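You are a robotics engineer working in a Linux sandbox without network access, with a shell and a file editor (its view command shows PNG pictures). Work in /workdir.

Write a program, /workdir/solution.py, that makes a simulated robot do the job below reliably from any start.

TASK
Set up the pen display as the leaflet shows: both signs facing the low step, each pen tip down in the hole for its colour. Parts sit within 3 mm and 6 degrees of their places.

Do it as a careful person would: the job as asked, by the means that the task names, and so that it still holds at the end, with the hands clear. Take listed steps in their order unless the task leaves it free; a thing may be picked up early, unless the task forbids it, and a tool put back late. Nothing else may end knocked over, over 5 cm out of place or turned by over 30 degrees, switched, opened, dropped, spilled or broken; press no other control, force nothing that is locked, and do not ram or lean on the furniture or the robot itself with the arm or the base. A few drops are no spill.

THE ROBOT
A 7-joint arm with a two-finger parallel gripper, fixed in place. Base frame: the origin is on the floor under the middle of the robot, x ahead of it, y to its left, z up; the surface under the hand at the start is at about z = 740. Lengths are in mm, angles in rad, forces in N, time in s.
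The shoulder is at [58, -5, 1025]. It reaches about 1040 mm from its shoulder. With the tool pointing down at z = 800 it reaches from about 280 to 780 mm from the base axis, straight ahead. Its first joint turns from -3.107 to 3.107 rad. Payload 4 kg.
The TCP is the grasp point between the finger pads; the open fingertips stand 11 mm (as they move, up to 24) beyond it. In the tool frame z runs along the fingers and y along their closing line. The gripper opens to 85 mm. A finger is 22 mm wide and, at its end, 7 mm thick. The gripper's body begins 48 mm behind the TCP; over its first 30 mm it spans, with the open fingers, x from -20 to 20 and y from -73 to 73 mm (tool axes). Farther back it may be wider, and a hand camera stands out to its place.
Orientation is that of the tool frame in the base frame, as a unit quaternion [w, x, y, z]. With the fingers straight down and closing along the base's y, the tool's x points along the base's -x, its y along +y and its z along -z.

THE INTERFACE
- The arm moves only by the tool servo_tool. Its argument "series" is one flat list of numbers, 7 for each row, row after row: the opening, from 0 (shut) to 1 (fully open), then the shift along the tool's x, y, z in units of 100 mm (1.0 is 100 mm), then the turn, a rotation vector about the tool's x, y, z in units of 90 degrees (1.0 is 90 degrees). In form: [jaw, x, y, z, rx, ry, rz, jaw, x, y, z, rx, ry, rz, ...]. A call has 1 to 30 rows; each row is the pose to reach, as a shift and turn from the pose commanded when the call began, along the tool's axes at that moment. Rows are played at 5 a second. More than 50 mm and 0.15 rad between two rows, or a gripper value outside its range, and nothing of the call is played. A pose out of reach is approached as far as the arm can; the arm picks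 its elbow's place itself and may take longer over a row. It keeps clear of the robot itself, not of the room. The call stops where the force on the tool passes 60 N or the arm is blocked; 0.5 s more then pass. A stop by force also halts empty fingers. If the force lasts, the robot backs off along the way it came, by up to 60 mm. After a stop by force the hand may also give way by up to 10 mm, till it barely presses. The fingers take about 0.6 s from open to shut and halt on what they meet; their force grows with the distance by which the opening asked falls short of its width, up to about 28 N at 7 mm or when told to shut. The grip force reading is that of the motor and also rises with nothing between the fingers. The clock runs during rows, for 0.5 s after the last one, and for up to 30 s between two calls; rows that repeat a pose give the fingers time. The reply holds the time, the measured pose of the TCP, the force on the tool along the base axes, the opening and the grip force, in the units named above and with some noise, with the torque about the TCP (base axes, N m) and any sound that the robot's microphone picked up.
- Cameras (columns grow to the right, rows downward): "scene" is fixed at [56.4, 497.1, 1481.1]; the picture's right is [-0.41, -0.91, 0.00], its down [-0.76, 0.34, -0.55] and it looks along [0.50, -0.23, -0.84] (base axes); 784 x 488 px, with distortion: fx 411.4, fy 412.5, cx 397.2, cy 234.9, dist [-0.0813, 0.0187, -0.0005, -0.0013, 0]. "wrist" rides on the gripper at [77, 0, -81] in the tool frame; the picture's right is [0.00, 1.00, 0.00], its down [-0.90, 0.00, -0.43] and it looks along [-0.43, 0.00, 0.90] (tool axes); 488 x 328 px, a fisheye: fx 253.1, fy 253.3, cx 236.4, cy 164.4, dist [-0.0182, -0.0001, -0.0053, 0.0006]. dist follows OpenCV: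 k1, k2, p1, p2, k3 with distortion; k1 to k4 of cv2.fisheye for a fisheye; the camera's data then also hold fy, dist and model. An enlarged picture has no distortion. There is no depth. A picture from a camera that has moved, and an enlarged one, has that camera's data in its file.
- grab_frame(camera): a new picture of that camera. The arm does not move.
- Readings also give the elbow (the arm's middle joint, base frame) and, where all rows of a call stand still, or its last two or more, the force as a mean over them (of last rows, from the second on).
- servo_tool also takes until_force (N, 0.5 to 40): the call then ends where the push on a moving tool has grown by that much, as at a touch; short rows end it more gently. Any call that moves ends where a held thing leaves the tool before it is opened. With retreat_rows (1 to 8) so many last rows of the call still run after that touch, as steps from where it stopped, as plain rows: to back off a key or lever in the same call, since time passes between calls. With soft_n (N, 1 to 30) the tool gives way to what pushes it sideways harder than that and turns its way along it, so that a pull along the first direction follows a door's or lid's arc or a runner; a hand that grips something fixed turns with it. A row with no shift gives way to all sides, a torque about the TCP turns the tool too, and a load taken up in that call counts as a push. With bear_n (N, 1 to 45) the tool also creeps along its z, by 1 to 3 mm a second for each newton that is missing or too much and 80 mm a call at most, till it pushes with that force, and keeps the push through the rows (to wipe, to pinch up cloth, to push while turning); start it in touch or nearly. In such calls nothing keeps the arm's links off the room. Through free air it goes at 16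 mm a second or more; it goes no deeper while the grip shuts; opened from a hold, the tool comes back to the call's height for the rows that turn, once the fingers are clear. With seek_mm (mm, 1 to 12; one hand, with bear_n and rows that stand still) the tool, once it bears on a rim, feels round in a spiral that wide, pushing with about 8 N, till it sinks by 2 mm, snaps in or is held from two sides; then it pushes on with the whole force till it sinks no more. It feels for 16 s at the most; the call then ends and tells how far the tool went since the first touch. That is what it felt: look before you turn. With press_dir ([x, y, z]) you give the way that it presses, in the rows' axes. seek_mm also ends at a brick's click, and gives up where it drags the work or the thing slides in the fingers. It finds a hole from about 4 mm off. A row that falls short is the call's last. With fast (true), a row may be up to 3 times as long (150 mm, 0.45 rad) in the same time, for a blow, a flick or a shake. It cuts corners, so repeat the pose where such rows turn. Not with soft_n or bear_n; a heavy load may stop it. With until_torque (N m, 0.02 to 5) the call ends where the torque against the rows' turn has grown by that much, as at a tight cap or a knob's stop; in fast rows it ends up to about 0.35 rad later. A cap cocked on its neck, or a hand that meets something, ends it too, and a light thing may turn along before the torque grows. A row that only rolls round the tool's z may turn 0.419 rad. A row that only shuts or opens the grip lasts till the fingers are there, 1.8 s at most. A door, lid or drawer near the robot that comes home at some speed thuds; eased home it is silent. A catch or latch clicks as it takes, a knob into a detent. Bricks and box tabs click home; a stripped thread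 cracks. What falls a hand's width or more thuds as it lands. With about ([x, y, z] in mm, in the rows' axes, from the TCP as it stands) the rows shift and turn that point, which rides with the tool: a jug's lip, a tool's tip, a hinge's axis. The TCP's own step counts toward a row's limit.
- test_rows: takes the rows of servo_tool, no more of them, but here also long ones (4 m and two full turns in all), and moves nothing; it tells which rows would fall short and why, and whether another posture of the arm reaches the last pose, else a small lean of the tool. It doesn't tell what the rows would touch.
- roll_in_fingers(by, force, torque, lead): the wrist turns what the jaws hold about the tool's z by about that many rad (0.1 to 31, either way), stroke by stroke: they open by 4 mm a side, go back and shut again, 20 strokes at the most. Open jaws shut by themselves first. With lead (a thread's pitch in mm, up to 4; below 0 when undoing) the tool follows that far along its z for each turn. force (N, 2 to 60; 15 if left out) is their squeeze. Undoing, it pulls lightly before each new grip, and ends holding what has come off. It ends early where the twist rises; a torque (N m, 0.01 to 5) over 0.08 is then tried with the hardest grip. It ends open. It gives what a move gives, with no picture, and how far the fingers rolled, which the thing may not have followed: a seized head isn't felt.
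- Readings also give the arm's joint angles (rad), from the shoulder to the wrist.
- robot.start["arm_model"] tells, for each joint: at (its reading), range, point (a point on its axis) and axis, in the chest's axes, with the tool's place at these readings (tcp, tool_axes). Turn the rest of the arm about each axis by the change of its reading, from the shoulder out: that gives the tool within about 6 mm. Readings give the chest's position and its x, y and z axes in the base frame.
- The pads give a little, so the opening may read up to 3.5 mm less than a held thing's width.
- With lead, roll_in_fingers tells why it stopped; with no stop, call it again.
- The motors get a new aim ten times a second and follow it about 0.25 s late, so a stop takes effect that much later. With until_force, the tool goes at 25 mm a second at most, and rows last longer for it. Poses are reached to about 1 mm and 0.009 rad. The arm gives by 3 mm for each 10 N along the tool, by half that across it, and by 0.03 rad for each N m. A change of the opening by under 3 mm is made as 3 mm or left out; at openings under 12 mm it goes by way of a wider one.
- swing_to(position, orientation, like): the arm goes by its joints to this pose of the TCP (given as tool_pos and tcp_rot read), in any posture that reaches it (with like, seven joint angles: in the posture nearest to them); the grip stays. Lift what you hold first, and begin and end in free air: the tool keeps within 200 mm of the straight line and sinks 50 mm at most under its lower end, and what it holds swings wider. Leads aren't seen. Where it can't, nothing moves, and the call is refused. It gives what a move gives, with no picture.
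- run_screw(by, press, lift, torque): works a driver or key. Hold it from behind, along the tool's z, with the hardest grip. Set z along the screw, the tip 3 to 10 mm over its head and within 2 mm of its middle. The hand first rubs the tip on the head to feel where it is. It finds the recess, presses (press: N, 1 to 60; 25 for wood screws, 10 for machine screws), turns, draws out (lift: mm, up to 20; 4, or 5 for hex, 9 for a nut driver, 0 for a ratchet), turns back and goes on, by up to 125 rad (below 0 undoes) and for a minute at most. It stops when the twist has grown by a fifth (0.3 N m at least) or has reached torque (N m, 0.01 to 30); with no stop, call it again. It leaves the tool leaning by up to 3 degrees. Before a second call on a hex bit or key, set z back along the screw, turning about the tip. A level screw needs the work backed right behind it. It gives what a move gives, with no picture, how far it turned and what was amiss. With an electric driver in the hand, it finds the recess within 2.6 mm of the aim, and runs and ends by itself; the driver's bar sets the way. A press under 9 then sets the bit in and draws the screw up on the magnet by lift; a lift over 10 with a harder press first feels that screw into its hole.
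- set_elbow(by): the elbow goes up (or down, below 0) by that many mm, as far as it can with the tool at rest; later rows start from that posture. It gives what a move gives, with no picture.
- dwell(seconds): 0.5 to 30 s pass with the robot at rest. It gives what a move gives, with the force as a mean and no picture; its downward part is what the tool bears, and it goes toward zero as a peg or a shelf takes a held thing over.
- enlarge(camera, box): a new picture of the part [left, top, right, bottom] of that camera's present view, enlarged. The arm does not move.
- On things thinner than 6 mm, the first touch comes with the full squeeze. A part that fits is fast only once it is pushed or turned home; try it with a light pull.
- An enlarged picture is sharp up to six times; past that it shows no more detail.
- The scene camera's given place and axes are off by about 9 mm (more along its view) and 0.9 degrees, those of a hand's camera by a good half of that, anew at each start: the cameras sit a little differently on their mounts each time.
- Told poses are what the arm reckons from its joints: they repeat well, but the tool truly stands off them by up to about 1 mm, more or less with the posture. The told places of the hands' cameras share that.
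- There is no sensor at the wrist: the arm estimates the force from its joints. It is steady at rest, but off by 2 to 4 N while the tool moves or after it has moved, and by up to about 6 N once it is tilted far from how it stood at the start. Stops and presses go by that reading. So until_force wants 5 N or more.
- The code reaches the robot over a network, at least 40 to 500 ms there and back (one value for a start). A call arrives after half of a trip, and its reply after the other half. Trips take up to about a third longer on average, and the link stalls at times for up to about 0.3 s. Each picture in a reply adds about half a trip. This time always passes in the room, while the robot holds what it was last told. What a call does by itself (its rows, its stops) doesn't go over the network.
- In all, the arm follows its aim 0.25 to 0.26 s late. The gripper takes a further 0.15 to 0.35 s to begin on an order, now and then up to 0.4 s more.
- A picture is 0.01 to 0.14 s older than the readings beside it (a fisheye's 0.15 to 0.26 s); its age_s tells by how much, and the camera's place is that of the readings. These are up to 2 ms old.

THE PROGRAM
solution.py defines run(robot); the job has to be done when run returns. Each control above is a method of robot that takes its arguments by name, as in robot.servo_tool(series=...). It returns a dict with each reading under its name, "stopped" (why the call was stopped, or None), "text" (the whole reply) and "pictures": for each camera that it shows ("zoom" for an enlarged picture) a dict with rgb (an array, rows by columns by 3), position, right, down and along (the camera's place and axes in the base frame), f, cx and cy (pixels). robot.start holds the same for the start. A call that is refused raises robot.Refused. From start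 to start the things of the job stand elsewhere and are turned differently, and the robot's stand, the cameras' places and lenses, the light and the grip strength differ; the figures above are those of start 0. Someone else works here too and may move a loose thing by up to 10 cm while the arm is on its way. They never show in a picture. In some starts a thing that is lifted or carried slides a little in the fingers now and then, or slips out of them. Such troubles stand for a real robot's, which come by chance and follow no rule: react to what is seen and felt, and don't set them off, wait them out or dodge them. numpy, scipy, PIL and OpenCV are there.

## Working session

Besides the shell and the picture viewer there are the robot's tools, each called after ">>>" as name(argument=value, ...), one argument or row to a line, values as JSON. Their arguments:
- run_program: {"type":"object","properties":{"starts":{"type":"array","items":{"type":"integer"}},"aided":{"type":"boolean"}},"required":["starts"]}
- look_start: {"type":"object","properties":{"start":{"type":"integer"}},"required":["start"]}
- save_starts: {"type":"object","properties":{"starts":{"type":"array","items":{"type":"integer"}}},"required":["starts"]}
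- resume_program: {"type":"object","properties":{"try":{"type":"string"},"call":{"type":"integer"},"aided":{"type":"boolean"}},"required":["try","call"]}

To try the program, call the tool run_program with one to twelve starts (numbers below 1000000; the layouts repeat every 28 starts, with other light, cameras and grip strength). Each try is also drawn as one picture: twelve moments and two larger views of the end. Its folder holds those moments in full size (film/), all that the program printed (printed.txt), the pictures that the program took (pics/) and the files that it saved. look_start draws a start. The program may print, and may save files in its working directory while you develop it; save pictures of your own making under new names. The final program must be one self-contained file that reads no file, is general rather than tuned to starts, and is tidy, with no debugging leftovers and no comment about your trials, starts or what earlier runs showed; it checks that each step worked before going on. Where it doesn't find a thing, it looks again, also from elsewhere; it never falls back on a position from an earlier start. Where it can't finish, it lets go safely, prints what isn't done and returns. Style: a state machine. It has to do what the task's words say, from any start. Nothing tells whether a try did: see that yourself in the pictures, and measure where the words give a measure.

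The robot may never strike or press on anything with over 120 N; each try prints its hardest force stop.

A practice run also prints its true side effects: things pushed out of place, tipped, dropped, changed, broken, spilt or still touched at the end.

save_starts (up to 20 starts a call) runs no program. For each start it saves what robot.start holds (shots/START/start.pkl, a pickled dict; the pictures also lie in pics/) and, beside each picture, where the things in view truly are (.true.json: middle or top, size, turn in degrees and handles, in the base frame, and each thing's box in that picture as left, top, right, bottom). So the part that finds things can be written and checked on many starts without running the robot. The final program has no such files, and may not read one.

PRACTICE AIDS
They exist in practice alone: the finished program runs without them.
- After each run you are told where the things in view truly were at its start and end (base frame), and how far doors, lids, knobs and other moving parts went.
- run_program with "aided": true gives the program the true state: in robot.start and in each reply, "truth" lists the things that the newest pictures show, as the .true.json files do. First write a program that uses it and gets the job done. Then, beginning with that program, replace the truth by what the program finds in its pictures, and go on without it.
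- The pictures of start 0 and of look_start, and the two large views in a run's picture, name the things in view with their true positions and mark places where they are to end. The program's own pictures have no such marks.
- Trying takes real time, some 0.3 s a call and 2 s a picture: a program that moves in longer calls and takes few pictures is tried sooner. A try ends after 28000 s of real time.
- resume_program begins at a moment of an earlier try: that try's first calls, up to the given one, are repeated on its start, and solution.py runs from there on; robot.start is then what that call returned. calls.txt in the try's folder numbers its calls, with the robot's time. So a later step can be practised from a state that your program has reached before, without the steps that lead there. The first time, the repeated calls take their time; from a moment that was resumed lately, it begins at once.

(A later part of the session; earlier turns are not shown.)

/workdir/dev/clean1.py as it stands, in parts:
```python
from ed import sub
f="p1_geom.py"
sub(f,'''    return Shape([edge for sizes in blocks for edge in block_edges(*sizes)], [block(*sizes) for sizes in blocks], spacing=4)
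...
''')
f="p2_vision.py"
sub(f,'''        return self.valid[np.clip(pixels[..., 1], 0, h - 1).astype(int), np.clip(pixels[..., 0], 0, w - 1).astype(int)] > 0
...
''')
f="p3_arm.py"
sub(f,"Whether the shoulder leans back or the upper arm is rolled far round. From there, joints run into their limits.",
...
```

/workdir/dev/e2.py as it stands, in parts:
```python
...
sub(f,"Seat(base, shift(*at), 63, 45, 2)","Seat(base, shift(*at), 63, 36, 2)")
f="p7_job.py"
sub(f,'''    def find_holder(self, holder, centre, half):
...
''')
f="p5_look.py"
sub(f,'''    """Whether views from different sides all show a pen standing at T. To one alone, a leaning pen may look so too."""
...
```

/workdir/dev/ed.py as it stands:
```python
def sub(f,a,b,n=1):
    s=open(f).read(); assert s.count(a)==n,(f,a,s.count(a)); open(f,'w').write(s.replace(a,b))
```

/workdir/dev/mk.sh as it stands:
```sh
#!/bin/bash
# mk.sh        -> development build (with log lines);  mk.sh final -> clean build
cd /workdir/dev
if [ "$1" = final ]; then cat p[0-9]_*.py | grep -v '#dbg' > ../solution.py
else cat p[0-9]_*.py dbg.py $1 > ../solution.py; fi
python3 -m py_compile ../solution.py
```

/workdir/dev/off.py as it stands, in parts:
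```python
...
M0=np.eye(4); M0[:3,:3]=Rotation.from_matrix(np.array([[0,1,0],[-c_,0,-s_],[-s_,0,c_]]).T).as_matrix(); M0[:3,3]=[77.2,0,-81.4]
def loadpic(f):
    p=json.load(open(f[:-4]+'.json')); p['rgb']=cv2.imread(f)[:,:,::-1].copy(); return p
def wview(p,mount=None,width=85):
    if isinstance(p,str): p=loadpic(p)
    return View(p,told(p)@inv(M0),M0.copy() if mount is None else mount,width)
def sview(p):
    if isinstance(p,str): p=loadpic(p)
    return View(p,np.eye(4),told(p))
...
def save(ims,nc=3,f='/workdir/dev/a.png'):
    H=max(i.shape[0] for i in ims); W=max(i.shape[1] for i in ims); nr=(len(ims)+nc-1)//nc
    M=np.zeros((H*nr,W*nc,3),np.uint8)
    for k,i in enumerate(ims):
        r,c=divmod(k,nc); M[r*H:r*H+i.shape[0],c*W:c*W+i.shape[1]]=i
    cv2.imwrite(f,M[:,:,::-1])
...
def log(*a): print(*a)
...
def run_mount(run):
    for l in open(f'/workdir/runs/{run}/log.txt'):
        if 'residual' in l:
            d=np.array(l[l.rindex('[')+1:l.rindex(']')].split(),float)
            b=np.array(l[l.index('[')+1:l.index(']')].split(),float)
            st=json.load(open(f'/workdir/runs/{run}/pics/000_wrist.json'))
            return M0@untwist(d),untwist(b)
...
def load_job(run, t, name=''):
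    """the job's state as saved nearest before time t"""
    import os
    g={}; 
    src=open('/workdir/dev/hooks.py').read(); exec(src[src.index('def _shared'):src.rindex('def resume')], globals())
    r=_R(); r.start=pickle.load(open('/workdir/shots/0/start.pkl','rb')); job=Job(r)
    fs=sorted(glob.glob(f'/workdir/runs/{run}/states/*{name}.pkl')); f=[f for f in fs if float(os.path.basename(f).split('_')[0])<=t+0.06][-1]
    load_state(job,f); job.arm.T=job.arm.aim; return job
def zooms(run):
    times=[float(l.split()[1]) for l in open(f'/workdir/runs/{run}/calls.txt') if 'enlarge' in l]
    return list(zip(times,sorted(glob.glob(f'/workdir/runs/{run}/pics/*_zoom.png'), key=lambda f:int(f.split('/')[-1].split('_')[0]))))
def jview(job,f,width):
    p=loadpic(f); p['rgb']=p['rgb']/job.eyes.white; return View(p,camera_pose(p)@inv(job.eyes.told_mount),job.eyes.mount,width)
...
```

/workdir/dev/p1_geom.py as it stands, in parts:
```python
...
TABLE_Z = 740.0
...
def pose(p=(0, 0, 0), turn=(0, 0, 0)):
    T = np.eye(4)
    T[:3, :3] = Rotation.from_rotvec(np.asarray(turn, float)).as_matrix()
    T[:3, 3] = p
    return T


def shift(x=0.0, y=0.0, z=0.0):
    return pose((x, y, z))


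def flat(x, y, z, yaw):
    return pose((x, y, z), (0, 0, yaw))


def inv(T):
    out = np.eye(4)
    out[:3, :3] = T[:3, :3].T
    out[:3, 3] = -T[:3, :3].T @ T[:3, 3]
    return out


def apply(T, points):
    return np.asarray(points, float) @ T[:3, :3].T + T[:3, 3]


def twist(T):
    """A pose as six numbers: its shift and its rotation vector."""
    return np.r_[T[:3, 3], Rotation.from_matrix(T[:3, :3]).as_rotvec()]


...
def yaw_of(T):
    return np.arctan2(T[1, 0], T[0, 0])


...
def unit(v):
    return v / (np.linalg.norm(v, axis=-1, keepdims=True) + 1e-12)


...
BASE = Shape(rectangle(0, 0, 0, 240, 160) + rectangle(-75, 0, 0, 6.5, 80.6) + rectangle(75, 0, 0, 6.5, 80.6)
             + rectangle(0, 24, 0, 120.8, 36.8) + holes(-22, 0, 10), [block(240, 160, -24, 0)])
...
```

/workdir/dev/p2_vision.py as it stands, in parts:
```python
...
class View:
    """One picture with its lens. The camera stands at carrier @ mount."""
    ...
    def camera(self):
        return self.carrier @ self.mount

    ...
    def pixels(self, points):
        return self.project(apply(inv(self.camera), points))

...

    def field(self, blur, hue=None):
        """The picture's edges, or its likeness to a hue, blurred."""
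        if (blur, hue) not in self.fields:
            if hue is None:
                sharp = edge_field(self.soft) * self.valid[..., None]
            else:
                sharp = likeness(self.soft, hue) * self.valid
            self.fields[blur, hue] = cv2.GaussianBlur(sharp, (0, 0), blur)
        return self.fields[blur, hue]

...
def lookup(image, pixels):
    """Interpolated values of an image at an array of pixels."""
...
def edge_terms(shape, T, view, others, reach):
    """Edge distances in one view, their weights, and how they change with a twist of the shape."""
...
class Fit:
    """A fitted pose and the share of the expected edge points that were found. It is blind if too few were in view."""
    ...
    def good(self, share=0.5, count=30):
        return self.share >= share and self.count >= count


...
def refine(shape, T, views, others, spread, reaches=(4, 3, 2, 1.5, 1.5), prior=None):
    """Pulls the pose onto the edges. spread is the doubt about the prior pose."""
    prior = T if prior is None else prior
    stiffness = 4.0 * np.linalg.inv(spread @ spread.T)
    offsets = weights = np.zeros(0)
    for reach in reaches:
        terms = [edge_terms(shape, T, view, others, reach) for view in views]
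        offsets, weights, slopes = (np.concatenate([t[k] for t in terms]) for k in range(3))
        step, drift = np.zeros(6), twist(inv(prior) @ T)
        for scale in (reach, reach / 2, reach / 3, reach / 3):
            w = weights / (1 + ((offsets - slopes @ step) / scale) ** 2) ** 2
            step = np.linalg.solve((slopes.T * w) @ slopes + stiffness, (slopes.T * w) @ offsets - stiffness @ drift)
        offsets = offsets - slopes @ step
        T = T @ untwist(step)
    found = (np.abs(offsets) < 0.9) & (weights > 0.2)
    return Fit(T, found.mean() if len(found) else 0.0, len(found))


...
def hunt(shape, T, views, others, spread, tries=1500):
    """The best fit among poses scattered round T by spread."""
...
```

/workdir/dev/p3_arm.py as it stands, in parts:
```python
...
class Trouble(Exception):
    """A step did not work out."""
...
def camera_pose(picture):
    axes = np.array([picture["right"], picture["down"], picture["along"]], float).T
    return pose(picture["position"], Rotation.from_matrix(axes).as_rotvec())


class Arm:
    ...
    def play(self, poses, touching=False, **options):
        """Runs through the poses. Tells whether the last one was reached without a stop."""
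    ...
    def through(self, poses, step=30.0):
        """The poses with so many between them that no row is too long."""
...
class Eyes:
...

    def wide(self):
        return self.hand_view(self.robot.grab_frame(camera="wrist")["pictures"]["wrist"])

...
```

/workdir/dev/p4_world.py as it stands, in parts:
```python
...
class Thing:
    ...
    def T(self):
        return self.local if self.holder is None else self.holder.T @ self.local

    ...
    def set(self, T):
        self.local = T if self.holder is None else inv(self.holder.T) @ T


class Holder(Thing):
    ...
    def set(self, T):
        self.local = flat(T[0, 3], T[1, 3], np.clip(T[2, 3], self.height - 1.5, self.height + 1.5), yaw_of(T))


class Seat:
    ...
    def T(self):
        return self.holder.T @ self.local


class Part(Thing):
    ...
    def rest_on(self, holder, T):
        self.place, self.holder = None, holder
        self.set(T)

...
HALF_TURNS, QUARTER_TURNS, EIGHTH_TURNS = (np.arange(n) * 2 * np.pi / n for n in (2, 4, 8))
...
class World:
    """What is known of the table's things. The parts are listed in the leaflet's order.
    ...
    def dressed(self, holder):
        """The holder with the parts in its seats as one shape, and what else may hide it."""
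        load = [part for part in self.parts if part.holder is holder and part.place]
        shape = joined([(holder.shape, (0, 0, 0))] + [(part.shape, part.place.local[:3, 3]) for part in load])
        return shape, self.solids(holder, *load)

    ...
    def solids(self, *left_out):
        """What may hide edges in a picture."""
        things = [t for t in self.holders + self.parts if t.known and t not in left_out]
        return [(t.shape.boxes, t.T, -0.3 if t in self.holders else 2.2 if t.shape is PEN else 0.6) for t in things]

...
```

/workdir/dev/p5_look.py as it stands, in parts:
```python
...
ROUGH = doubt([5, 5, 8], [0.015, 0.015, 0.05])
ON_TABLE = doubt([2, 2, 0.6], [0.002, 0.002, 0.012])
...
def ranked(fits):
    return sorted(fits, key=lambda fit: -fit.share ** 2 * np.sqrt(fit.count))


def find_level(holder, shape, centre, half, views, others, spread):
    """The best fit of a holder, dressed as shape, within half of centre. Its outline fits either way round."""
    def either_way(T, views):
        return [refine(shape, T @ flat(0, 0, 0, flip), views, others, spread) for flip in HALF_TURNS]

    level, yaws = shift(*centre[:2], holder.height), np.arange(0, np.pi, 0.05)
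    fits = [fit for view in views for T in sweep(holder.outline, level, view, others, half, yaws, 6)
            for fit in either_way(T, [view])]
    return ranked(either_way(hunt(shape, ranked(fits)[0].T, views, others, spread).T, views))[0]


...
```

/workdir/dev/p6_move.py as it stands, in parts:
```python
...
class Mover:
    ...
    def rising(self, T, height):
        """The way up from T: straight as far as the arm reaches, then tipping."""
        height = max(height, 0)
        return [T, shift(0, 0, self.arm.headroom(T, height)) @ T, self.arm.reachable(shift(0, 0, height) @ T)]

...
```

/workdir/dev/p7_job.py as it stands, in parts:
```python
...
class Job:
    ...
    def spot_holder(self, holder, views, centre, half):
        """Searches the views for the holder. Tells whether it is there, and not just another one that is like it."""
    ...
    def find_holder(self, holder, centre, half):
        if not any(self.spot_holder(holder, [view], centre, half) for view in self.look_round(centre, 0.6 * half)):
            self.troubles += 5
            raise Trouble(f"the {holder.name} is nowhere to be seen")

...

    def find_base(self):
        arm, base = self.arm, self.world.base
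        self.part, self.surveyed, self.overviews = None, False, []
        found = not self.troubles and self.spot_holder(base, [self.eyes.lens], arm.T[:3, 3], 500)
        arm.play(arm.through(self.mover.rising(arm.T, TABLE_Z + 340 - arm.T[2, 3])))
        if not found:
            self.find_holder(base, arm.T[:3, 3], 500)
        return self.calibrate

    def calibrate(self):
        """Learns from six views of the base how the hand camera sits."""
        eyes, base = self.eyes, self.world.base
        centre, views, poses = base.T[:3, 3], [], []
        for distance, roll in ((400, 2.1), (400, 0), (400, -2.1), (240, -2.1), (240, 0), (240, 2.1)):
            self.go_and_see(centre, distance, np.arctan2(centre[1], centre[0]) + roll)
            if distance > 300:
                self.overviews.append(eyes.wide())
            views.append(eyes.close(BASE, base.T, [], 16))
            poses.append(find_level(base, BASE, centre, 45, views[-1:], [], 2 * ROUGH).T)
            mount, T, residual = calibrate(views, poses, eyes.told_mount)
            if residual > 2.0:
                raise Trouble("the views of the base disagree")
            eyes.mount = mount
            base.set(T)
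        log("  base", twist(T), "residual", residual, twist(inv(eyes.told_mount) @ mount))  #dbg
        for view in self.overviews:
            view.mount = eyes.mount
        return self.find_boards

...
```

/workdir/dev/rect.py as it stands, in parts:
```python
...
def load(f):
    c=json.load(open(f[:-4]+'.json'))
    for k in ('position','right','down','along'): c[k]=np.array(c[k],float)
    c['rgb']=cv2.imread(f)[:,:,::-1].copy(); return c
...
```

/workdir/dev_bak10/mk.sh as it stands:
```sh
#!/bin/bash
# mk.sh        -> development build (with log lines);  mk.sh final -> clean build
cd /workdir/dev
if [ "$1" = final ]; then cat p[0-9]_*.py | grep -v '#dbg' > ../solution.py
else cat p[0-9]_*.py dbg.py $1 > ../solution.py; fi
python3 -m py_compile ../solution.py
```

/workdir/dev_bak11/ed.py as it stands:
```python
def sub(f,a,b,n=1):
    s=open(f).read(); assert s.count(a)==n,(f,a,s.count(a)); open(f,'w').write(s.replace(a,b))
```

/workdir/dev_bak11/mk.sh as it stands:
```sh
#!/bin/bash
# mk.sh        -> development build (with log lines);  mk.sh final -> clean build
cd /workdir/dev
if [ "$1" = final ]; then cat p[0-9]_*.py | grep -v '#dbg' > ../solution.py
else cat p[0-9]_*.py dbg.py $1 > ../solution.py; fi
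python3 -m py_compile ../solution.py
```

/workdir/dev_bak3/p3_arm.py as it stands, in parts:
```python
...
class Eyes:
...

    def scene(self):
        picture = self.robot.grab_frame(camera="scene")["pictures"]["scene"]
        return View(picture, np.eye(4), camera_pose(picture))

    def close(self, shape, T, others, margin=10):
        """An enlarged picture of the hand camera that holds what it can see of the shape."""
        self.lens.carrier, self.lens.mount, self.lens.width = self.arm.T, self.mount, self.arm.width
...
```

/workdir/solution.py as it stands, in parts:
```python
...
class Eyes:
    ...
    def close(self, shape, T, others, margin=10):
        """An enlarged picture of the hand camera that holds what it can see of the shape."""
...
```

```bash
cd /workdir/dev; python3 - <<'E'
import pickle,numpy as np
R=pickle.load(open('u3.pkl','rb'))
print(np.sort([s[0] for n,(w,s),c in R])[:15], np.sort([s[2] for n,(w,s),c in R])[-15:])
from ed import sub
sub('p3_arm.py','''    def wide(self):
''','''    def scene(self):
        picture = self.robot.grab_frame(camera="scene")["pictures"]["scene"]
        return View(picture, np.eye(4), camera_pose(picture))

    def wide(self):
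''')
sub('p7_job.py','''    def find_base(self):
        arm, base = self.arm, self.world.base
        self.part, self.surveyed, self.overviews = None, False, []
        found = not self.troubles and self.spot_holder(base, [self.eyes.lens], arm.T[:3, 3], 500)
        arm.play(arm.through(self.mover.rising(arm.T, TABLE_Z + 340 - arm.T[2, 3])))
        if not found:
            self.find_holder(base, arm.T[:3, 3], 500)
''','''    def find_base(self):
        """Looks for the base with the scene camera and, where that doesn't show it clearly, with the hand camera."""
        arm, base = self.arm, self.world.base
        self.part, self.surveyed, self.overviews = None, False, []
        fit = find_level(base, BASE, arm.T[:3, 3], 500, [self.eyes.scene()], [], ROUGH)
        log("  scene", twist(fit.T), round(fit.share, 2), fit.count)  #dbg
        arm.play(arm.through(self.mover.rising(arm.T, TABLE_Z + 340 - arm.T[2, 3])))
        if fit.good(0.8, 100):
            base.set(fit.T)
        else:
            self.find_holder(base, arm.T[:3, 3], 500)
''')
sub('p7_job.py','''            mount, T, residual = calibrate(views, poses, eyes.told_mount)
''','''            mount, T, residual = calibrate(views, poses, eyes.told_mount)
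            log("  calib", twist(poses[-1]), round(residual, 2), round(refine(BASE, poses[-1], views[-1:], [], ROUGH).share, 2))  #dbg
''')
E
./mk.sh; cat > u4.py <<'E'
from off import *
d='/workdir/runs/057_start1026/pics/'; B=flat(295,482,764,np.radians(-147)); H=World(None).base
views=[];poses=[]
for f in sorted(glob.glob(d+'*_zoom.png'))[:8]:
    v=wview(f); fit=find_level(H,BASE,B[:3,3],45,[v],[],2*ROUGH); views.append(v); poses.append(fit.T)
    print(f[-12:],twist(inv(B)@fit.T),round(fit.share,2),fit.count,calibrate(views,poses,M0)[2], v.camera[:3,3].round())
save([cv2.resize(v.rgb.astype(np.uint8),(400,400)) for v in views],4)
E
python3 u4.py; head -30 ../runs/057_start1026/calls.txt | tr '\n' ';'
```

```text
[0.73 0.81 0.89 0.9  0.9  0.91 0.92 0.92 0.92 0.93 0.93 0.93 0.93 0.93
 0.94] [23 23 24 24 24 24 24 25 26 27 27 29 30 31 31]
005_zoom.png [ 1.615 -8.328  6.403 -0.006 -0.072  3.13 ] 0.54 343 1.3240345992603135 [ 192.  488. 1162.]
009_zoom.png [  3.451   4.402 -10.339   0.001   0.001  -0.009] 0.99 628 236.8764798868511 [ 357.  576. 1164.]
019_zoom.png [ 2.09  -8.321  6.295 -0.01  -0.071  3.129] 0.55 345 217.5224296839095 [ 195.  488. 1164.]
023_zoom.png [  3.131   4.204 -10.241   0.      0.002  -0.009] 1.0 629 288.3398169170943 [ 359.  577. 1162.]
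027_zoom.png [  3.649  -5.588 -10.386  -0.001  -0.002  -0.01 ] 0.98 621 448.38686459317256 [ 352.  390. 1163.]
029_zoom.png [  3.424  -5.084 -10.924  -0.     -0.002  -0.01 ] 1.0 632 277.50275614077975 [ 332.  428. 1003.]
032_zoom.png [  3.431   4.406 -10.57    0.001   0.     -0.012] 0.99 626 278.3071965309679 [ 336.  540. 1004.]
035_zoom.png [ -4.705  -0.572 -11.239  -0.001  -0.     -0.011] 0.99 627 270.93727447256606 [ 238.  488. 1002.]
1 5.2 s servo_tool;2 8.8 s servo_tool;3 8.9 s grab_frame;4 9.0 s enlarge;5 15.8 s servo_tool;6 15.8 s grab_frame;7 15.9 s enlarge;8 18.8 s servo_tool;9 20.8 s servo_tool;10 21.9 s servo_tool;11 25.1 s servo_tool;12 25.2 s grab_frame;13 30.0 s servo_tool;14 30.1 s grab_frame;15 30.2 s enlarge;16 36.6 s servo_tool;17 36.7 s grab_frame;18 36.8 s enlarge;19 43.0 s servo_tool;20 43.1 s grab_frame;21 43.2 s enlarge;22 47.0 s servo_tool;23 47.1 s enlarge;24 53.3 s servo_tool;25 53.4 s enlarge;26 59.5 s servo_tool;27 59.6 s enlarge;28 94.2 s servo_tool;29 95.2 s servo_tool;30 95.2 s enlarge;
```

```bash
cd /workdir/dev; python3 - <<'E'
from ed import sub
sub('p5_look.py','''    return ranked(either_way(hunt(shape, ranked(fits)[0].T, views, others, spread).T, views))[0]
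''','''    best = ranked(fits)[0].T
    starts = [best] + [flat(*best[:2, 3], holder.height, yaw_of(best) + flip) for flip in HALF_TURNS]
    return ranked(fit for T in starts for fit in either_way(hunt(shape, T, views, others, spread).T, views))[0]
''')
E
./mk.sh; time python3 u4.py
```

```text
005_zoom.png [ -5.267  -1.255 -10.701  -0.002   0.001  -0.01 ] 1.0 632 0.18906022337784095 [ 192.  488. 1162.]
009_zoom.png [  3.451   4.402 -10.339   0.001   0.001  -0.009] 0.99 628 0.18733327370625125 [ 357.  576. 1164.]
019_zoom.png [ -4.633  -1.406 -10.711  -0.001  -0.001  -0.011] 1.0 632 0.48578900450375373 [ 195.  488. 1164.]
023_zoom.png [  3.131   4.204 -10.241   0.      0.002  -0.009] 1.0 629 0.42258846751132384 [ 359.  577. 1162.]
027_zoom.png [  3.649  -5.588 -10.386  -0.001  -0.002  -0.01 ] 0.98 621 0.4182749870606727 [ 352.  390. 1163.]
029_zoom.png [  3.424  -5.084 -10.924  -0.     -0.002  -0.01 ] 1.0 632 0.4082980126887876 [ 332.  428. 1003.]
032_zoom.png [  3.431   4.406 -10.57    0.001   0.     -0.012] 0.99 626 0.48821445860181106 [ 336.  540. 1004.]
035_zoom.png [ -4.705  -0.572 -11.239  -0.001  -0.     -0.011] 0.99 627 0.4931241143074617 [ 238.  488. 1002.]
real	0m17.327s
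user	0m18.040s
sys	0m0.462s
```

>>> run_program(
  starts=[1023],
  aided=true,
)

```text
start 1023: the program ran to its end; ended at 2527 s after 731 calls; force stops 0; side effects: none; picture: runs/058_start1023/film.png
truly, at the start (base frame, mm): resin base middle [436.0, 457.0, 752.0], turned 36.0 degrees; stepped side middle [196.0, 758.0, 846.0], turned -49.0 degrees; stepped side middle [245.0, 701.0, 846.0], turned -49.0 degrees; riser block middle [294.0, 651.0, 777.0], turned 41.0 degrees; pen rail middle [121.0, 594.0, 770.0], turned -49.0 degrees; pen rail middle [164.0, 631.0, 770.0], turned -49.0 degrees; header sign middle [672.0, 346.0, 775.0], turned -45.0 degrees; price sign middle [626.0, 301.0, 766.0], turned -45.0 degrees; green click pen middle [568.0, 160.0, 830.0], turned -45.0 degrees; blue click pen middle [568.0, 245.0, 830.0], turned -45.0 degrees; purple click pen middle [484.0, 242.0, 830.0], turned -45.0 degrees; red click pen middle [612.0, 200.0, 830.0], turned -45.0 degrees; gold click pen middle [526.0, 287.0, 830.0], turned -45.0 degrees; pink click pen middle [526.0, 202.0, 830.0], turned -45.0 degrees; stand parts board middle [203.0, 665.0, 753.0], turned -49.0 degrees
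truly, at the end (base frame, mm): resin base middle [436.0, 457.0, 752.0], turned 36.0 degrees; stepped side middle [496.0, 501.0, 852.0], turned 36.0 degrees; stepped side middle [375.0, 414.0, 852.0], turned 36.0 degrees; riser block middle [422.0, 477.0, 777.0], turned 36.0 degrees; pen rail middle [449.0, 439.0, 816.0], turned -144.0 degrees; pen rail middle [164.0, 631.0, 770.0], turned -49.0 degrees; header sign middle [672.0, 346.0, 775.0], turned -45.0 degrees; price sign middle [626.0, 301.0, 766.0], turned -45.0 degrees; green click pen middle [568.0, 160.0, 830.0], turned -45.0 degrees; blue click pen middle [568.0, 245.0, 830.0], turned -45.0 degrees; purple click pen middle [484.0, 242.0, 830.0], turned -45.0 degrees; red click pen middle [612.0, 200.0, 830.0], turned -45.0 degrees; gold click pen middle [526.0, 287.0, 830.0], turned -45.0 degrees; pink click pen middle [526.0, 202.0, 830.0], turned -45.0 degrees; stand parts board middle [203.0, 665.0, 753.0], turned -49.0 degrees
follow_holder left side: the base is nowhere to be seen
follow_holder left side: the fingers are empty
follow_holder left side: the base is nowhere to be seen
follow_holder left side: the base is nowhere to be seen
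follow_holder left side: the base is nowhere to be seen
follow_holder riser: the base is nowhere to be seen
check low rail: it is not in its place
search low rail: it is nowhere to be seen
search low rail: it is nowhere to be seen
search low rail: it is nowhere to be seen
search low rail: it is nowhere to be seen
search low rail: it is nowhere to be seen
search low rail: it is nowhere to be seen
search low rail: it is nowhere to be seen
Not done: low rail, high rail, price sign, header sign, green pen, blue pen, purple pen, red pen, gold pen, pink pen
VERDICT ['high rail 56.2mm 0deg', 'price sign BACKWARDS', 'price sign 194.8mm 0deg', 'header sign BACKWARDS', 'header sign 359.3mm 0deg', 'green pen 344.3mm 1deg', 'blue pen 275.5mm 1deg', 'purple pen 261.7mm 1deg', 'red pen 290.9mm 1deg', 'gold pen 170.6mm 1deg', 'pink pen 264.7mm 1deg'] t 2526
```

```bash
cd /workdir; cp final_v2.py.txt solution.py; cd runs/058_start1023; grep -E "^\[|spot|TROUBLE|holder|part |calib|scene|base |steps|colours|settle" log.txt | sed 's/  */ /g; s/ J \[.*//' | sed -E 's/\[[-0-9. ]{20,}\]/[..]/' | cut -c1-70 | sed -n '1,/search low rail/p' | tr '\n' ';' | cut -c1-7000
```

```text
[0] find_base; scene [..] 0.94 596;[6] calibrate; calib [..] 0.73 0.65; calib [..] 0.69 0.94; calib [..] 0.72 0.72; calib [..] 0.73 0.84; calib [..] 0.76 0.72; calib [..] 0.75 0.9; base [..] residual 0.749575132164285 [-1.103 -3.74 -9.807 -0.007 0. 0;[45] find_boards; spot pen board [..] 0.57 1061; spot pen board [..] 0.68 557; spot parts board [..] 0.8 1905;[67] read_pen_board; holder pen board [..] 0.82 658; holder pen board [..] 0.84 681; colours [..];[104] search riser;[131] choose riser;[131] approach left side; plan base [-75. 0. 0. 0. 0. 0.] grasp [..] 0.5; part [..] 0.88 241;[148] take left side;[156] carry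 left side; steps [..] 0.86 118; holder base [..] 0.53 194;[169] follow_holder left side; spot base [..] 0.66 87; spot base [..] 0.73 138; spot base [..] 0.59 145; spot base [..] 0.58 156; spot base [..] 0.84 89;TROUBLE the base is nowhere to be seen 220.1 6.0 None;[220] recover left side;[220] carry left side; steps [..] 0.86 124; holder base [..] 0.49 179;[232] follow_holder left side;TROUBLE the fingers are empty 236.7 0.0 stopped in row 13: the held th;[237] recover left side;[240] survey left side; holder base [..] 0.67 280; holder pen board [..] 0.88 702; holder parts board [..] 0.75 794; part [..] 0.87 360; part [..] 0.91 301; part [..] 0.98 327;[252] choose left side;[252] search left side;[577] choose left side;[577] approach left side; plan base [-75. 0. 0. 0. 0. 0.] grasp [..] 0.5; part [..] 0.94 254;[594] take left side;[606] carry left side; steps [..] 0.87 123; holder base [..] 0.85 311;[616] insert left side; holder base [..] 0.57 209;[616] follow_holder left side; spot base [..] 0.68 119; spot base [..] 0.71 135; spot base [..] 0.61 144; spot base [..] 0.57 149; spot base [..] 0.85 87;TROUBLE the base is nowhere to be seen 671.8 6.0 None;[672] recover left side;[672] carry left side; steps [..] 0.85 120; holder base [..] 0.58 214;[685] follow_holder left side; spot base [..] 0.7 87; spot base [..] 0.73 136; spot base [..] 0.63 149; spot base [..] 0.58 150; spot base [..] 0.87 89;TROUBLE the base is nowhere to be seen 737.7 6.0 None;[738] recover left side;[738] carry left side; steps [..] 0.85 117; holder base [..] 0.55 203;[750] follow_holder left side; spot base [..] 0.68 122; spot base [..] 0.75 141; spot base [..] 0.56 171; spot base [..] 0.52 137; spot base [..] 0.85 88;TROUBLE the base is nowhere to be seen 803.3 6.0 None;[803] recover left side;[803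] carry left side; steps [..] 0.8 121; holder base [..] 0.8 295;[821] insert left side; holder base [..] 0.88 322; steps [..] 0.82 123;[825] release left side;[830] check left side; part [..] 0.87 189; settle [..] 0.15;[830] choose left side;[830] approach right side; plan base [75. 0. 0. 0. 0. 0.] grasp [..] 0.5; part [..] 0.97 276;[844] take right side;[852] carry right side; steps [..] 0.83 117; holder base [..] 0.75 480;[873] insert right side; holder base [..] 0.83 480; steps [..] 0.9 127;[877] insert right side; holder base [..] 0.67 386; steps [..] 0.86 121;[884] release right side;[890] check right side; part [..] 0.9 194; settle [..] 0.46;[890] choose right side;[890] approach riser; plan base [..] grasp [-6. 0. 30. 3.142 0. 0. ] 3.0; part [..] 0.99 186;[899] take riser;[909] carry riser; part [..] 0.22 28; part [..] 0.93 118; holder base [..] 0.57 251;[916] follow_holder riser; spot base [..] 0.63 85; spot base [..] 0.53 89; spot base [..] 0.57 231; spot base [..] 0.23 157; spot base [..] 0.27 253;TROUBLE the base is nowhere to be seen 969.0 36.0 None;[969] recover riser;[969] carry riser; part [..] 0.66 73; part [..] 0.91 99; holder base [..] 0.65 284;[994] insert riser; holder base [..] 0.86 190; part [..] 0.85 82;[998] insert riser; holder base [..] 0.9 189; part [..] 0.87 85;[1004] release riser;[1009] check riser; part [..] 0.98 168; settle [..] 0.26;[1009] choose riser;[1009] approach low rail; plan base [..] grasp [ 6. -0. 15.8 0. 3.142 0. ] 3.0; part [..] 1.0 255;[1018] take low rail;[1025] carry low rail; part [..] 0.37 48; part [..] 0.39 51; holder base [..] 0.93 416;[1039] insert low rail; holder base [..] 0.82 350; part [..] 0.62 71; part [..] 0.63 72;[1044] release low rail;[1048] check low rail; part [..] 0.52 115; part [..] 0.52 116;TROUBLE it is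 not in its place 1048.5 43.9 None;[1048] recover low rail;[1054] survey low rail; holder base [..] 0.75 578; holder pen board [..] 0.9 697; holder parts board [..] 0.78 477; part [..] 0.96 321;[1066] locate low rail;[1083] search low rail;
```

```bash
cd /workdir/dev; cat > u5.py <<'E'
from off import *
run='058_start1023'; Z=zooms(run)
L=[l for l in open(f'/workdir/runs/{run}/log.txt') if l.startswith('[')]
def t_of(name): return [float(l[1:l.index(']')]) for l in L if name in l]
ts=[t_of('follow_holder left')[0],t_of('follow_holder riser')[0],t_of('recover low rail')[0]]
pick=[Z[1],Z[4]]+[[z for z in Z if z[0]<=t+0.6][-1] for t in ts]+[[z for z in Z if z[0]<=t_of('release low rail')[0]][-2]]
ims=[]
for t,f in pick:
    im=loadpic(f)['rgb']; print(t,f[-12:],(im.min(2)>250).mean().round(2)); k=420/max(im.shape[:2]); ims.append(cv2.resize(im,None,fx=k,fy=k))
save(ims,3)
E
python3 u5.py
```

```text
16.7 010_zoom.png 0.31
37.6 020_zoom.png 0.56
169.5 063_zoom.png 0.43
916.1 313_zoom.png 0.21
1043.8 368_zoom.png 0.38
1039.1 365_zoom.png 0.4
```

View /workdir/dev/a.png

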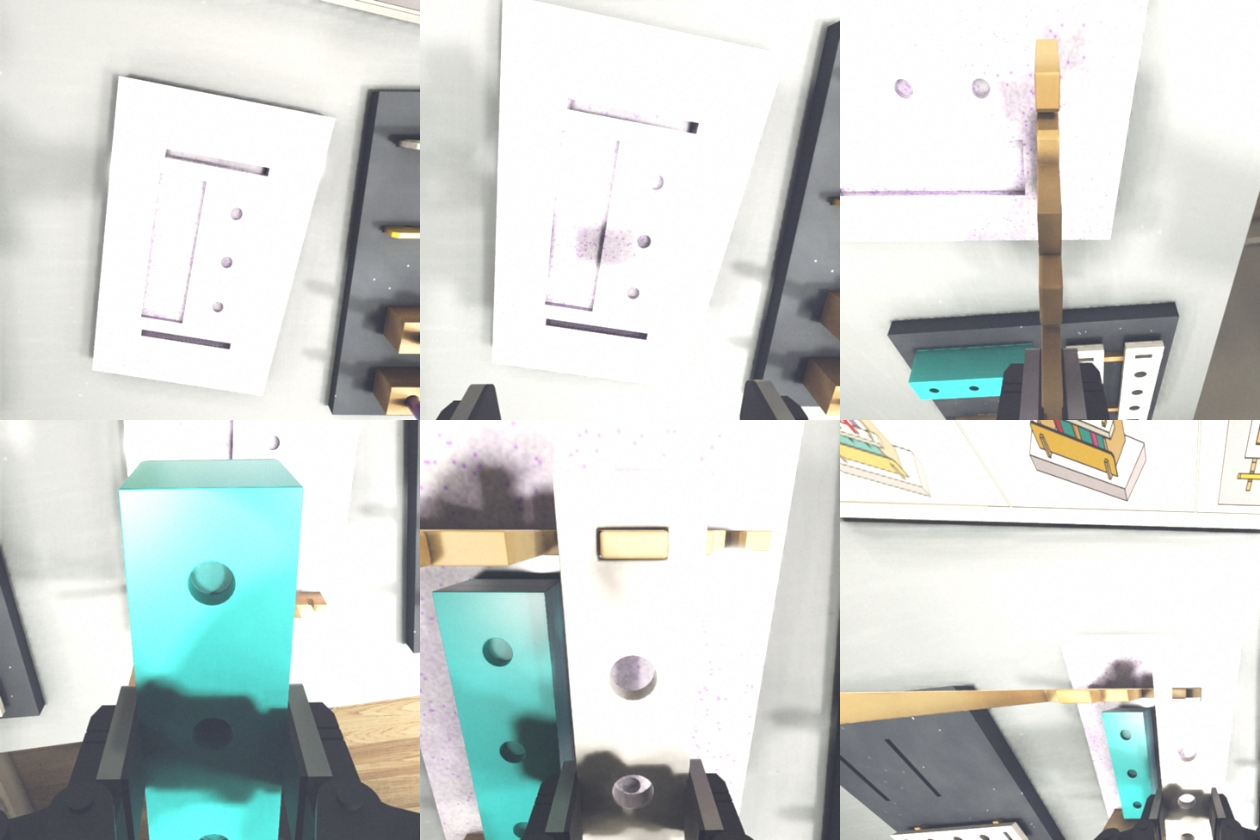

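```bash
cd /workdir/dev; python3 - <<'E'
from ed import sub
sub('p2_vision.py','''    """Pulls the pose onto the edges. spread is the doubt about the prior pose."""
''','''    """Pulls the pose onto the edges. spread is the doubt about the prior pose.

    An edge that is missing where the picture is glaring white counts little against the fit."""
''')
sub('p2_vision.py','''    offsets = weights = np.zeros(0)
    for reach in reaches:
        terms = [edge_terms(shape, T, view, others, reach) for view in views]
''','''    for reach in reaches:
        terms = [edge_terms(shape, T, view, others, reach) for view in views]
''')
sub('p2_vision.py','''    return Fit(T, found.mean() if len(found) else 0.0, len(found))
''','''    glare = np.concatenate([view.glaring(apply(T, t[3])) for view, t in zip(views, terms)])
    expected = len(found) - 0.75 * (glare & ~found).sum()
    return Fit(T, found.sum() / max(expected, 1), expected)
''')
sub('p2_vision.py','''    def field(self, blur, hue=None):
''','''    def glaring(self, points):
        return lookup(self.soft, self.pixels(points)).min(-1) > 243

    def field(self, blur, hue=None):
''')
E
grep -n "reaches" p*.py; cat > u6.py <<'E'
from off import *
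run='058_start1023'; Z=zooms(run)
def at(t): return [z for z in Z if z[0]<=t][-1]
job=load_job(run,616.5,'insert'); W=job.world; print(job.eyes.white)
for t in (170,232.5,616.9,685.5,750.5):
    tz,f=at(t); v=jview(job,f,6); job.arm.T=v.carrier; sh,ot=W.dressed(W.base)
    fit=hunt(sh,W.base.T,[v],ot,ON_TABLE); bad=[hunt(sh,W.base.T@flat(x,y,0,a),[v],ot,ON_TABLE) for x,y,a in ((20,12,0.1),(-30,5,0),(8,-40,-0.2),(60,60,0))]
    print(tz,round(fit.share,2),fit.count,'false',[(round(b.share,2),b.count) for b in bad])
job=load_job(run,1040,'insert'); W=job.world; p=job.part; p.rest_on(W.base,job.transfer.T)
tz,f=at(1049); v=jview(job,f,44); job.arm.T=v.carrier
fit=hunt(p.shape,p.T,[v],W.solids(p),p.kind.play); print(tz,'rail',twist(inv(p.T)@fit.T),round(fit.share,2),fit.count)
print([(round(b.share,2),b.count) for b in (hunt(p.shape,p.T@shift(*d),[v],W.solids(p),p.kind.play) for d in ((0,0,12),(12,0,12),(0,14,12)))])
# how much changes in ordinary pictures
n=[]
for r in sorted(glob.glob('/workdir/runs/057_*')):
    fs=sorted(glob.glob(r+'/pics/*_zoom.png'))[::6]; c=np.reshape(loadpic(r+'/pics/000_wrist.png')['rgb'],(-1,3)).astype(float)
    white=np.sqrt(3)*np.median(unit(c[c.sum(1)>=np.median(c.sum(1))]),0)
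    n.append(round(float(np.mean([((cv2.imread(f)[:,:,::-1]/white).min(2)>243).mean() for f in fs])),3))
print(n)
E
time python3 u6.py
```

```text
p2_vision.py:173:def refine(shape, T, views, others, spread, reaches=(4, 3, 2, 1.5, 1.5), prior=None):
p2_vision.py:179:    for reach in reaches:
p6_move.py:52:        """The way up from T: straight as far as the arm reaches, then tipping."""
[1.001 1.001 0.999]
169.5 0.85 108 false [(0.23, 20), (0.46, 60), (0.25, 15), (0.3, 36)]
170.1 0.75 196 false [(0.18, 27), (0.6, 113), (0.18, 26), (0.35, 74)]
616.4 0.81 201 false [(0.31, 63), (0.57, 126), (0.32, 63), (0.35, 83)]
685.1 0.91 139 false [(0.3, 40), (0.52, 89), (0.33, 28), (0.28, 50)]
750.1 0.89 117 false [(0.31, 29), (0.46, 64), (0.27, 18), (0.37, 49)]
1048.7 rail [-0.032 -0.083 -0.008  0.     0.     0.007] 0.8 118
[(0.64, 86), (0.59, 67), (0.35, 42)]
[0.545, 0.001, 0.0, 0.001, 0.003, 0.005, 0.015, 0.0, 0.002, 0.0, 0.001, 0.001]
real	0m12.225s
user	0m11.879s
sys	0m0.420s
```

```bash
cd /workdir/dev; cat >> hooks.py <<'E'

_T0, _log, _JOB = time.time(), log, []
def log(*a):
    _log(*a)
    if _JOB and time.time() - _T0 > 600:
        job = _JOB.pop(); job.troubles = 999; raise Trouble("practice time limit")
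_hook2 = hook
def hook(job, state):
    if state.__name__ == "find_base" and not _JOB: _JOB.append(job)
    return _hook2(job, state)
E
./mk.sh
```

```text
(no output)
```

>>> run_program(
  starts=[1023,209],
  aided=true,
)

```text
start 1023: the program ran to its end; ended at 480 s after 193 calls; force stops 0; side effects: none; picture: runs/059_start1023/film.png
truly, at the start (base frame, mm): resin base middle [436.0, 457.0, 752.0], turned 36.0 degrees; stepped side middle [196.0, 758.0, 846.0], turned -49.0 degrees; stepped side middle [245.0, 701.0, 846.0], turned -49.0 degrees; riser block middle [294.0, 651.0, 777.0], turned 41.0 degrees; pen rail middle [121.0, 594.0, 770.0], turned -49.0 degrees; pen rail middle [164.0, 631.0, 770.0], turned -49.0 degrees; header sign middle [672.0, 346.0, 775.0], turned -45.0 degrees; price sign middle [626.0, 301.0, 766.0], turned -45.0 degrees; green click pen middle [568.0, 160.0, 830.0], turned -45.0 degrees; blue click pen middle [568.0, 245.0, 830.0], turned -45.0 degrees; purple click pen middle [484.0, 242.0, 830.0], turned -45.0 degrees; red click pen middle [612.0, 200.0, 830.0], turned -45.0 degrees; gold click pen middle [526.0, 287.0, 830.0], turned -45.0 degrees; pink click pen middle [526.0, 202.0, 830.0], turned -45.0 degrees; stand parts board middle [203.0, 665.0, 753.0], turned -49.0 degrees
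truly, at the end (base frame, mm): resin base middle [436.0, 457.0, 752.0], turned 36.0 degrees; stepped side middle [496.0, 502.0, 852.0], turned 36.0 degrees; stepped side middle [374.0, 414.0, 852.0], turned 36.0 degrees; riser block middle [422.0, 476.0, 777.0], turned 36.0 degrees; pen rail middle [449.0, 439.0, 816.0], turned -144.0 degrees; pen rail middle [200.0, 611.0, 769.0], turned -62.0 degrees; header sign middle [672.0, 346.0, 775.0], turned -45.0 degrees; price sign middle [626.0, 301.0, 766.0], turned -45.0 degrees; green click pen middle [568.0, 160.0, 830.0], turned -45.0 degrees; blue click pen middle [568.0, 245.0, 830.0], turned -45.0 degrees; purple click pen middle [484.0, 242.0, 830.0], turned -45.0 degrees; red click pen middle [612.0, 200.0, 830.0], turned -45.0 degrees; gold click pen middle [526.0, 287.0, 830.0], turned -45.0 degrees; pink click pen middle [526.0, 202.0, 830.0], turned -45.0 degrees; stand parts board middle [203.0, 665.0, 753.0], turned -49.0 degrees
follow_holder left side: the base is nowhere to be seen
carry high rail: the fingers are empty
search high rail: practice time limit
Not done: high rail, price sign, header sign, green pen, blue pen, purple pen, red pen, gold pen, pink pen
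VERDICT ['high rail 56.2mm 0deg', 'price sign BACKWARDS', 'price sign 194.8mm 0deg', 'header sign BACKWARDS', 'header sign 359.3mm 0deg', 'green pen 344.3mm 1deg', 'blue pen 275.5mm 1deg', 'purple pen 261.7mm 1deg', 'red pen 290.9mm 1deg', 'gold pen 170.6mm 1deg', 'pink pen 264.7mm 1deg'] t 479

start 209: the program crashed; ended at 498 s after 212 calls; force stops 0; side effects: none; picture: runs/059_start209/film.png
truly, at the start (base frame, mm): resin base middle [458.0, 382.0, 752.0], turned 75.0 degrees; stepped side middle [258.0, 694.0, 846.0], turned -44.0 degrees; stepped side middle [311.0, 641.0, 846.0], turned -44.0 degrees; riser block middle [364.0, 595.0, 777.0], turned 46.0 degrees; pen rail middle [197.0, 524.0, 770.0], turned -44.0 degrees; pen rail middle [237.0, 565.0, 770.0], turned -44.0 degrees; header sign middle [758.0, 278.0, 775.0], turned -47.0 degrees; price sign middle [711.0, 234.0, 766.0], turned -47.0 degrees; green click pen middle [649.0, 95.0, 830.0], turned -47.0 degrees; blue click pen middle [651.0, 180.0, 830.0], turned -47.0 degrees; purple click pen middle [568.0, 180.0, 830.0], turned -47.0 degrees; red click pen middle [694.0, 134.0, 830.0], turned -47.0 degrees; gold click pen middle [610.0, 224.0, 830.0], turned -47.0 degrees; pink click pen middle [608.0, 139.0, 830.0], turned -47.0 degrees; pen and sign board middle [682.0, 207.0, 769.0], turned -47.0 degrees
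truly, at the end (base frame, mm): resin base middle [458.0, 382.0, 752.0], turned 75.0 degrees; stepped side middle [476.0, 455.0, 852.0], turned 75.0 degrees; stepped side middle [437.0, 310.0, 852.0], turned 75.0 degrees; riser block middle [435.0, 389.0, 777.0], turned 75.0 degrees; pen rail middle [478.0, 376.0, 816.0], turned -105.0 degrees; pen rail middle [434.0, 388.0, 848.0], turned -105.0 degrees; header sign middle [402.0, 397.0, 953.0], turned 75.0 degrees; price sign middle [509.0, 368.0, 784.0], turned 75.0 degrees; green click pen middle [422.0, 349.0, 862.0], turned -105.0 degrees; blue click pen middle [651.0, 180.0, 830.0], turned -47.0 degrees; purple click pen middle [568.0, 180.0, 830.0], turned -47.0 degrees; red click pen middle [694.0, 134.0, 830.0], turned -47.0 degrees; gold click pen middle [610.0, 224.0, 830.0], turned -47.0 degrees; pink click pen middle [608.0, 139.0, 830.0], turned -47.0 degrees; pen and sign board middle [682.0, 207.0, 769.0], turned -47.0 degrees; stand parts board middle [272.0, 601.0, 753.0], turned -44.0 degrees
Traceback (most recent call last):
  File "<string>", line 94, in run
  File "solution.py", line 1530, in run
    state = hook(self, state) or state  #dbg
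            ~~~~^^^^^^^^^^^^^
  File "<string>", line 104, in hook
  File "<string>", line 90, in hook
  File "<string>", line 30, in hook
  File "<string>", line 100, in log
<run_path>.Trouble: practice time limit
```

```bash
cd /workdir/dev; grep -E "holder base|spot base|part \[" ../runs/059_start1023/log.txt | awk '{printf "%s %s %s; ", $1, $(NF-1), $NF}'; echo; grep -E "calib \[|scene" ../runs/059_start209/log.txt | sed 's/  */ /g'; python3 - <<'E'
from ed import sub
sub('p7_job.py','''        """Looks for the base with the scene camera and, where that doesn't show it clearly, with the hand camera."""
''','''        """Looks for the base with both cameras and, where neither shows it clearly, from other places."""
''')
sub('p7_job.py','''        fit = find_level(base, BASE, arm.T[:3, 3], 500, [self.eyes.scene()], [], ROUGH)
''','''        views = [self.eyes.wide(), self.eyes.scene()]
        fit = ranked(find_level(base, BASE, arm.T[:3, 3], 500, [view], [], ROUGH) for view in views)[0]
''')
sub('p7_job.py','if fit.good(0.8, 100):\n            base.set','if fit.good(0.72, 100):\n            base.set')
sub('p7_job.py','''            views.append(eyes.close(BASE, base.T, [], 16))
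            poses.append(find_level(base, BASE, centre, 45, views[-1:], [], 2 * ROUGH).T)
''','''            margin, half = (16, 45) if views else (40, 75)
            views.append(eyes.close(BASE, base.T, [], margin))
            poses.append(find_level(base, BASE, base.centre, half, views[-1:], [], 2 * ROUGH).T)
''')
E
cat > u7.py <<'E'
from off import *
H=World(None).base
for r,b in (('057_start1026',(295,482,-147)),('059_start1023',(436,457,36)),('059_start209',(458,382,75)),('057_start1030',(476,323,-31))):
    B=flat(b[0],b[1],764,np.radians(b[2])); f=sorted(glob.glob(f'/workdir/runs/{r}/pics/*_zoom.png'))[0]
    fit=find_level(H,BASE,B[:3,3]+(40,-35,-12),75,[wview(f)],[],2*ROUGH); print(r,twist(inv(B)@fit.T),round(fit.share,2),fit.count)
r='/workdir/runs/057_start1023'; w=wview(r+'/pics/000_wrist.png'); s=sview(r+'/pics/000_scene.png')
for v in (w,s):
    fit=find_level(H,BASE,w.carrier[:3,3],500,[v],[],ROUGH); print(twist(fit.T),round(fit.share,2),fit.count)
E
python3 u7.py; ./mk.sh final && python3 unused.py; grep -c -E "dbg|log\(" ../solution.py; awk 'length>120' ../solution.py | wc -l; cp ../solution.py ../final_v3.py.txt; diff ../final_v2.py.txt ../solution.py; head -22 ../solution.py
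```

```text
part 0.89 241; holder 0.75 194; holder 0.64 161; holder 0.58 145; spot 0.72 140; spot 0.72 135; spot 0.63 128; spot 0.59 88; spot 0.88 95; holder 0.65 170; holder 0.88 256; part 0.83 182; part 0.89 237; holder 0.82 459; holder 0.75 330; holder 0.85 459; part 0.92 191; part 0.99 172; part 0.91 120; holder 0.8 275; holder 0.83 194; part 0.92 66; holder 0.82 202; part 0.86 57; part 0.98 169; part 1.0 256; part 0.74 64; part 0.77 67; holder 0.91 405; holder 0.85 337; part 0.78 61; part 0.82 127; part 1.0 255; holder 0.74 597; 
 scene [449.942 384.442 755.799 0.01 0.007 1.304] 0.96 608
 calib [460.343 382.555 764.834 -0.003 0.012 1.299] 0.27 0.99
 calib [457.243 375.86 764.258 0.004 0. 1.299] 0.27 1.0
 calib [457.029 382.055 764.213 -0.002 0. 1.296] 0.28 0.99
 calib [456.99 382.078 764.021 -0.001 0.002 1.296] 0.28 1.0
 calib [457.654 381.569 764.161 0.002 0.001 1.296] 0.36 0.99
 calib [457.476 382.129 764.366 -0. 0.002 1.3 ] 0.36 1.0
057_start1026 [ -5.267  -1.255 -10.702  -0.002   0.001  -0.01 ] 1.0 632
059_start1023 [ 2.972 -2.563 -7.489 -0.012  0.002  0.009] 0.85 410
059_start209 [ 1.144 -2.119  0.835  0.004  0.011 -0.01 ] 0.99 622
057_start1030 [-0.134 -7.064 -9.434 -0.001  0.003 -0.007] 1.0 632
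[433.556 461.66  758.765   0.      0.018   0.636] 0.8 297
[432.713 450.944 770.005  -0.008  -0.003   0.599] 0.97 597
undefined set()
0
0
285a286,288
>     def glaring(self, points):
>         return lookup(self.soft, self.pixels(points)).min(-1) > 243
> 
407c410,412
<     """Pulls the pose onto the edges. spread is the doubt about the prior pose."""
---
>     """Pulls the pose onto the edges. spread is the doubt about the prior pose.
> 
>     An edge that is missing where the picture is glaring white counts little against the fit."""
410d414
<     offsets = weights = np.zeros(0)
421c425,427
<     return Fit(T, found.mean() if len(found) else 0.0, len(found))
---
>     glare = np.concatenate([view.glaring(apply(T, t[3])) for view, t in zip(views, terms)])
>     expected = len(found) - 0.75 * (glare & ~found).sum()
>     return Fit(T, found.sum() / max(expected, 1), expected)
673a680,683
>     def scene(self):
>         picture = self.robot.grab_frame(camera="scene")["pictures"]["scene"]
>         return View(picture, np.eye(4), camera_pose(picture))
> 
1077c1087,1089
<     return ranked(either_way(hunt(shape, ranked(fits)[0].T, views, others, spread).T, views))[0]
---
>     best = ranked(fits)[0].T
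>     starts = [best] + [flat(*best[:2, 3], holder.height, yaw_of(best) + flip) for flip in HALF_TURNS]
>     return ranked(fit for T in starts for fit in either_way(hunt(shape, T, views, others, spread).T, views))[0]
1663a1676
>         """Looks for the base with both cameras and, where neither shows it clearly, from other places."""
1666c1679,1680
<         found = not self.troubles and self.spot_holder(base, [self.eyes.lens], arm.T[:3, 3], 500)
---
>         views = [self.eyes.wide(), self.eyes.scene()]
>         fit = ranked(find_level(base, BASE, arm.T[:3, 3], 500, [view], [], ROUGH) for view in views)[0]
1668c1682,1684
<         if not found:
---
>         if fit.good(0.72, 100):
>             base.set(fit.T)
>         else:
1680,1681c1696,1698
<             views.append(eyes.close(BASE, base.T, [], 16))
<             poses.append(find_level(base, BASE, centre, 45, views[-1:], [], 2 * ROUGH).T)
---
>             margin, half = (16, 45) if views else (40, 75)
>             views.append(eyes.close(BASE, base.T, [], margin))
>             poses.append(find_level(base, BASE, base.centre, half, views[-1:], [], 2 * ROUGH).T)
"""Assembles the pen display: sides, riser, rails, signs and pens, in the leaflet's order.

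Every part is found by fitting its edge model to pictures of the hand camera.
Lengths are in mm, angles in rad, poses are 4 x 4 matrices in the robot's base frame.
"""
from contextlib import suppress
from functools import lru_cache
from itertools import islice, product

import cv2
import numpy as np
from scipy.optimize import linear_sum_assignment
from scipy.spatial.transform import Rotation

TABLE_Z = 740.0
UP = np.array([0.0, 0.0, 1.0])


# ---------------------------------------------------------------- poses

def pose(p=(0, 0, 0), turn=(0, 0, 0)):
    T = np.eye(4)
```

```bash
cd /workdir/dev; python3 - <<'E'
from ed import sub
sub('p1_geom.py','Every part is found by fitting its edge model to pictures of the hand camera.',"Every thing is found by fitting its model to the cameras' pictures.")
from off import *
v=wview('/workdir/runs/057_start1023/pics/007_wrist.png'); f=refine(BASE,flat(-3000,0,764,0),[v],[],ROUGH); print(f.share,f.count,f.blind)
E
./mk.sh final; cp ../solution.py ../final_v3.py.txt; grep -c -E "dbg|log\(|open\(" ../solution.py; md5sum ../solution.py
```

```text
0.0 0 True
0
ea7fe20c019f476fb5fdc5a1b17aea8d  ../solution.py
```

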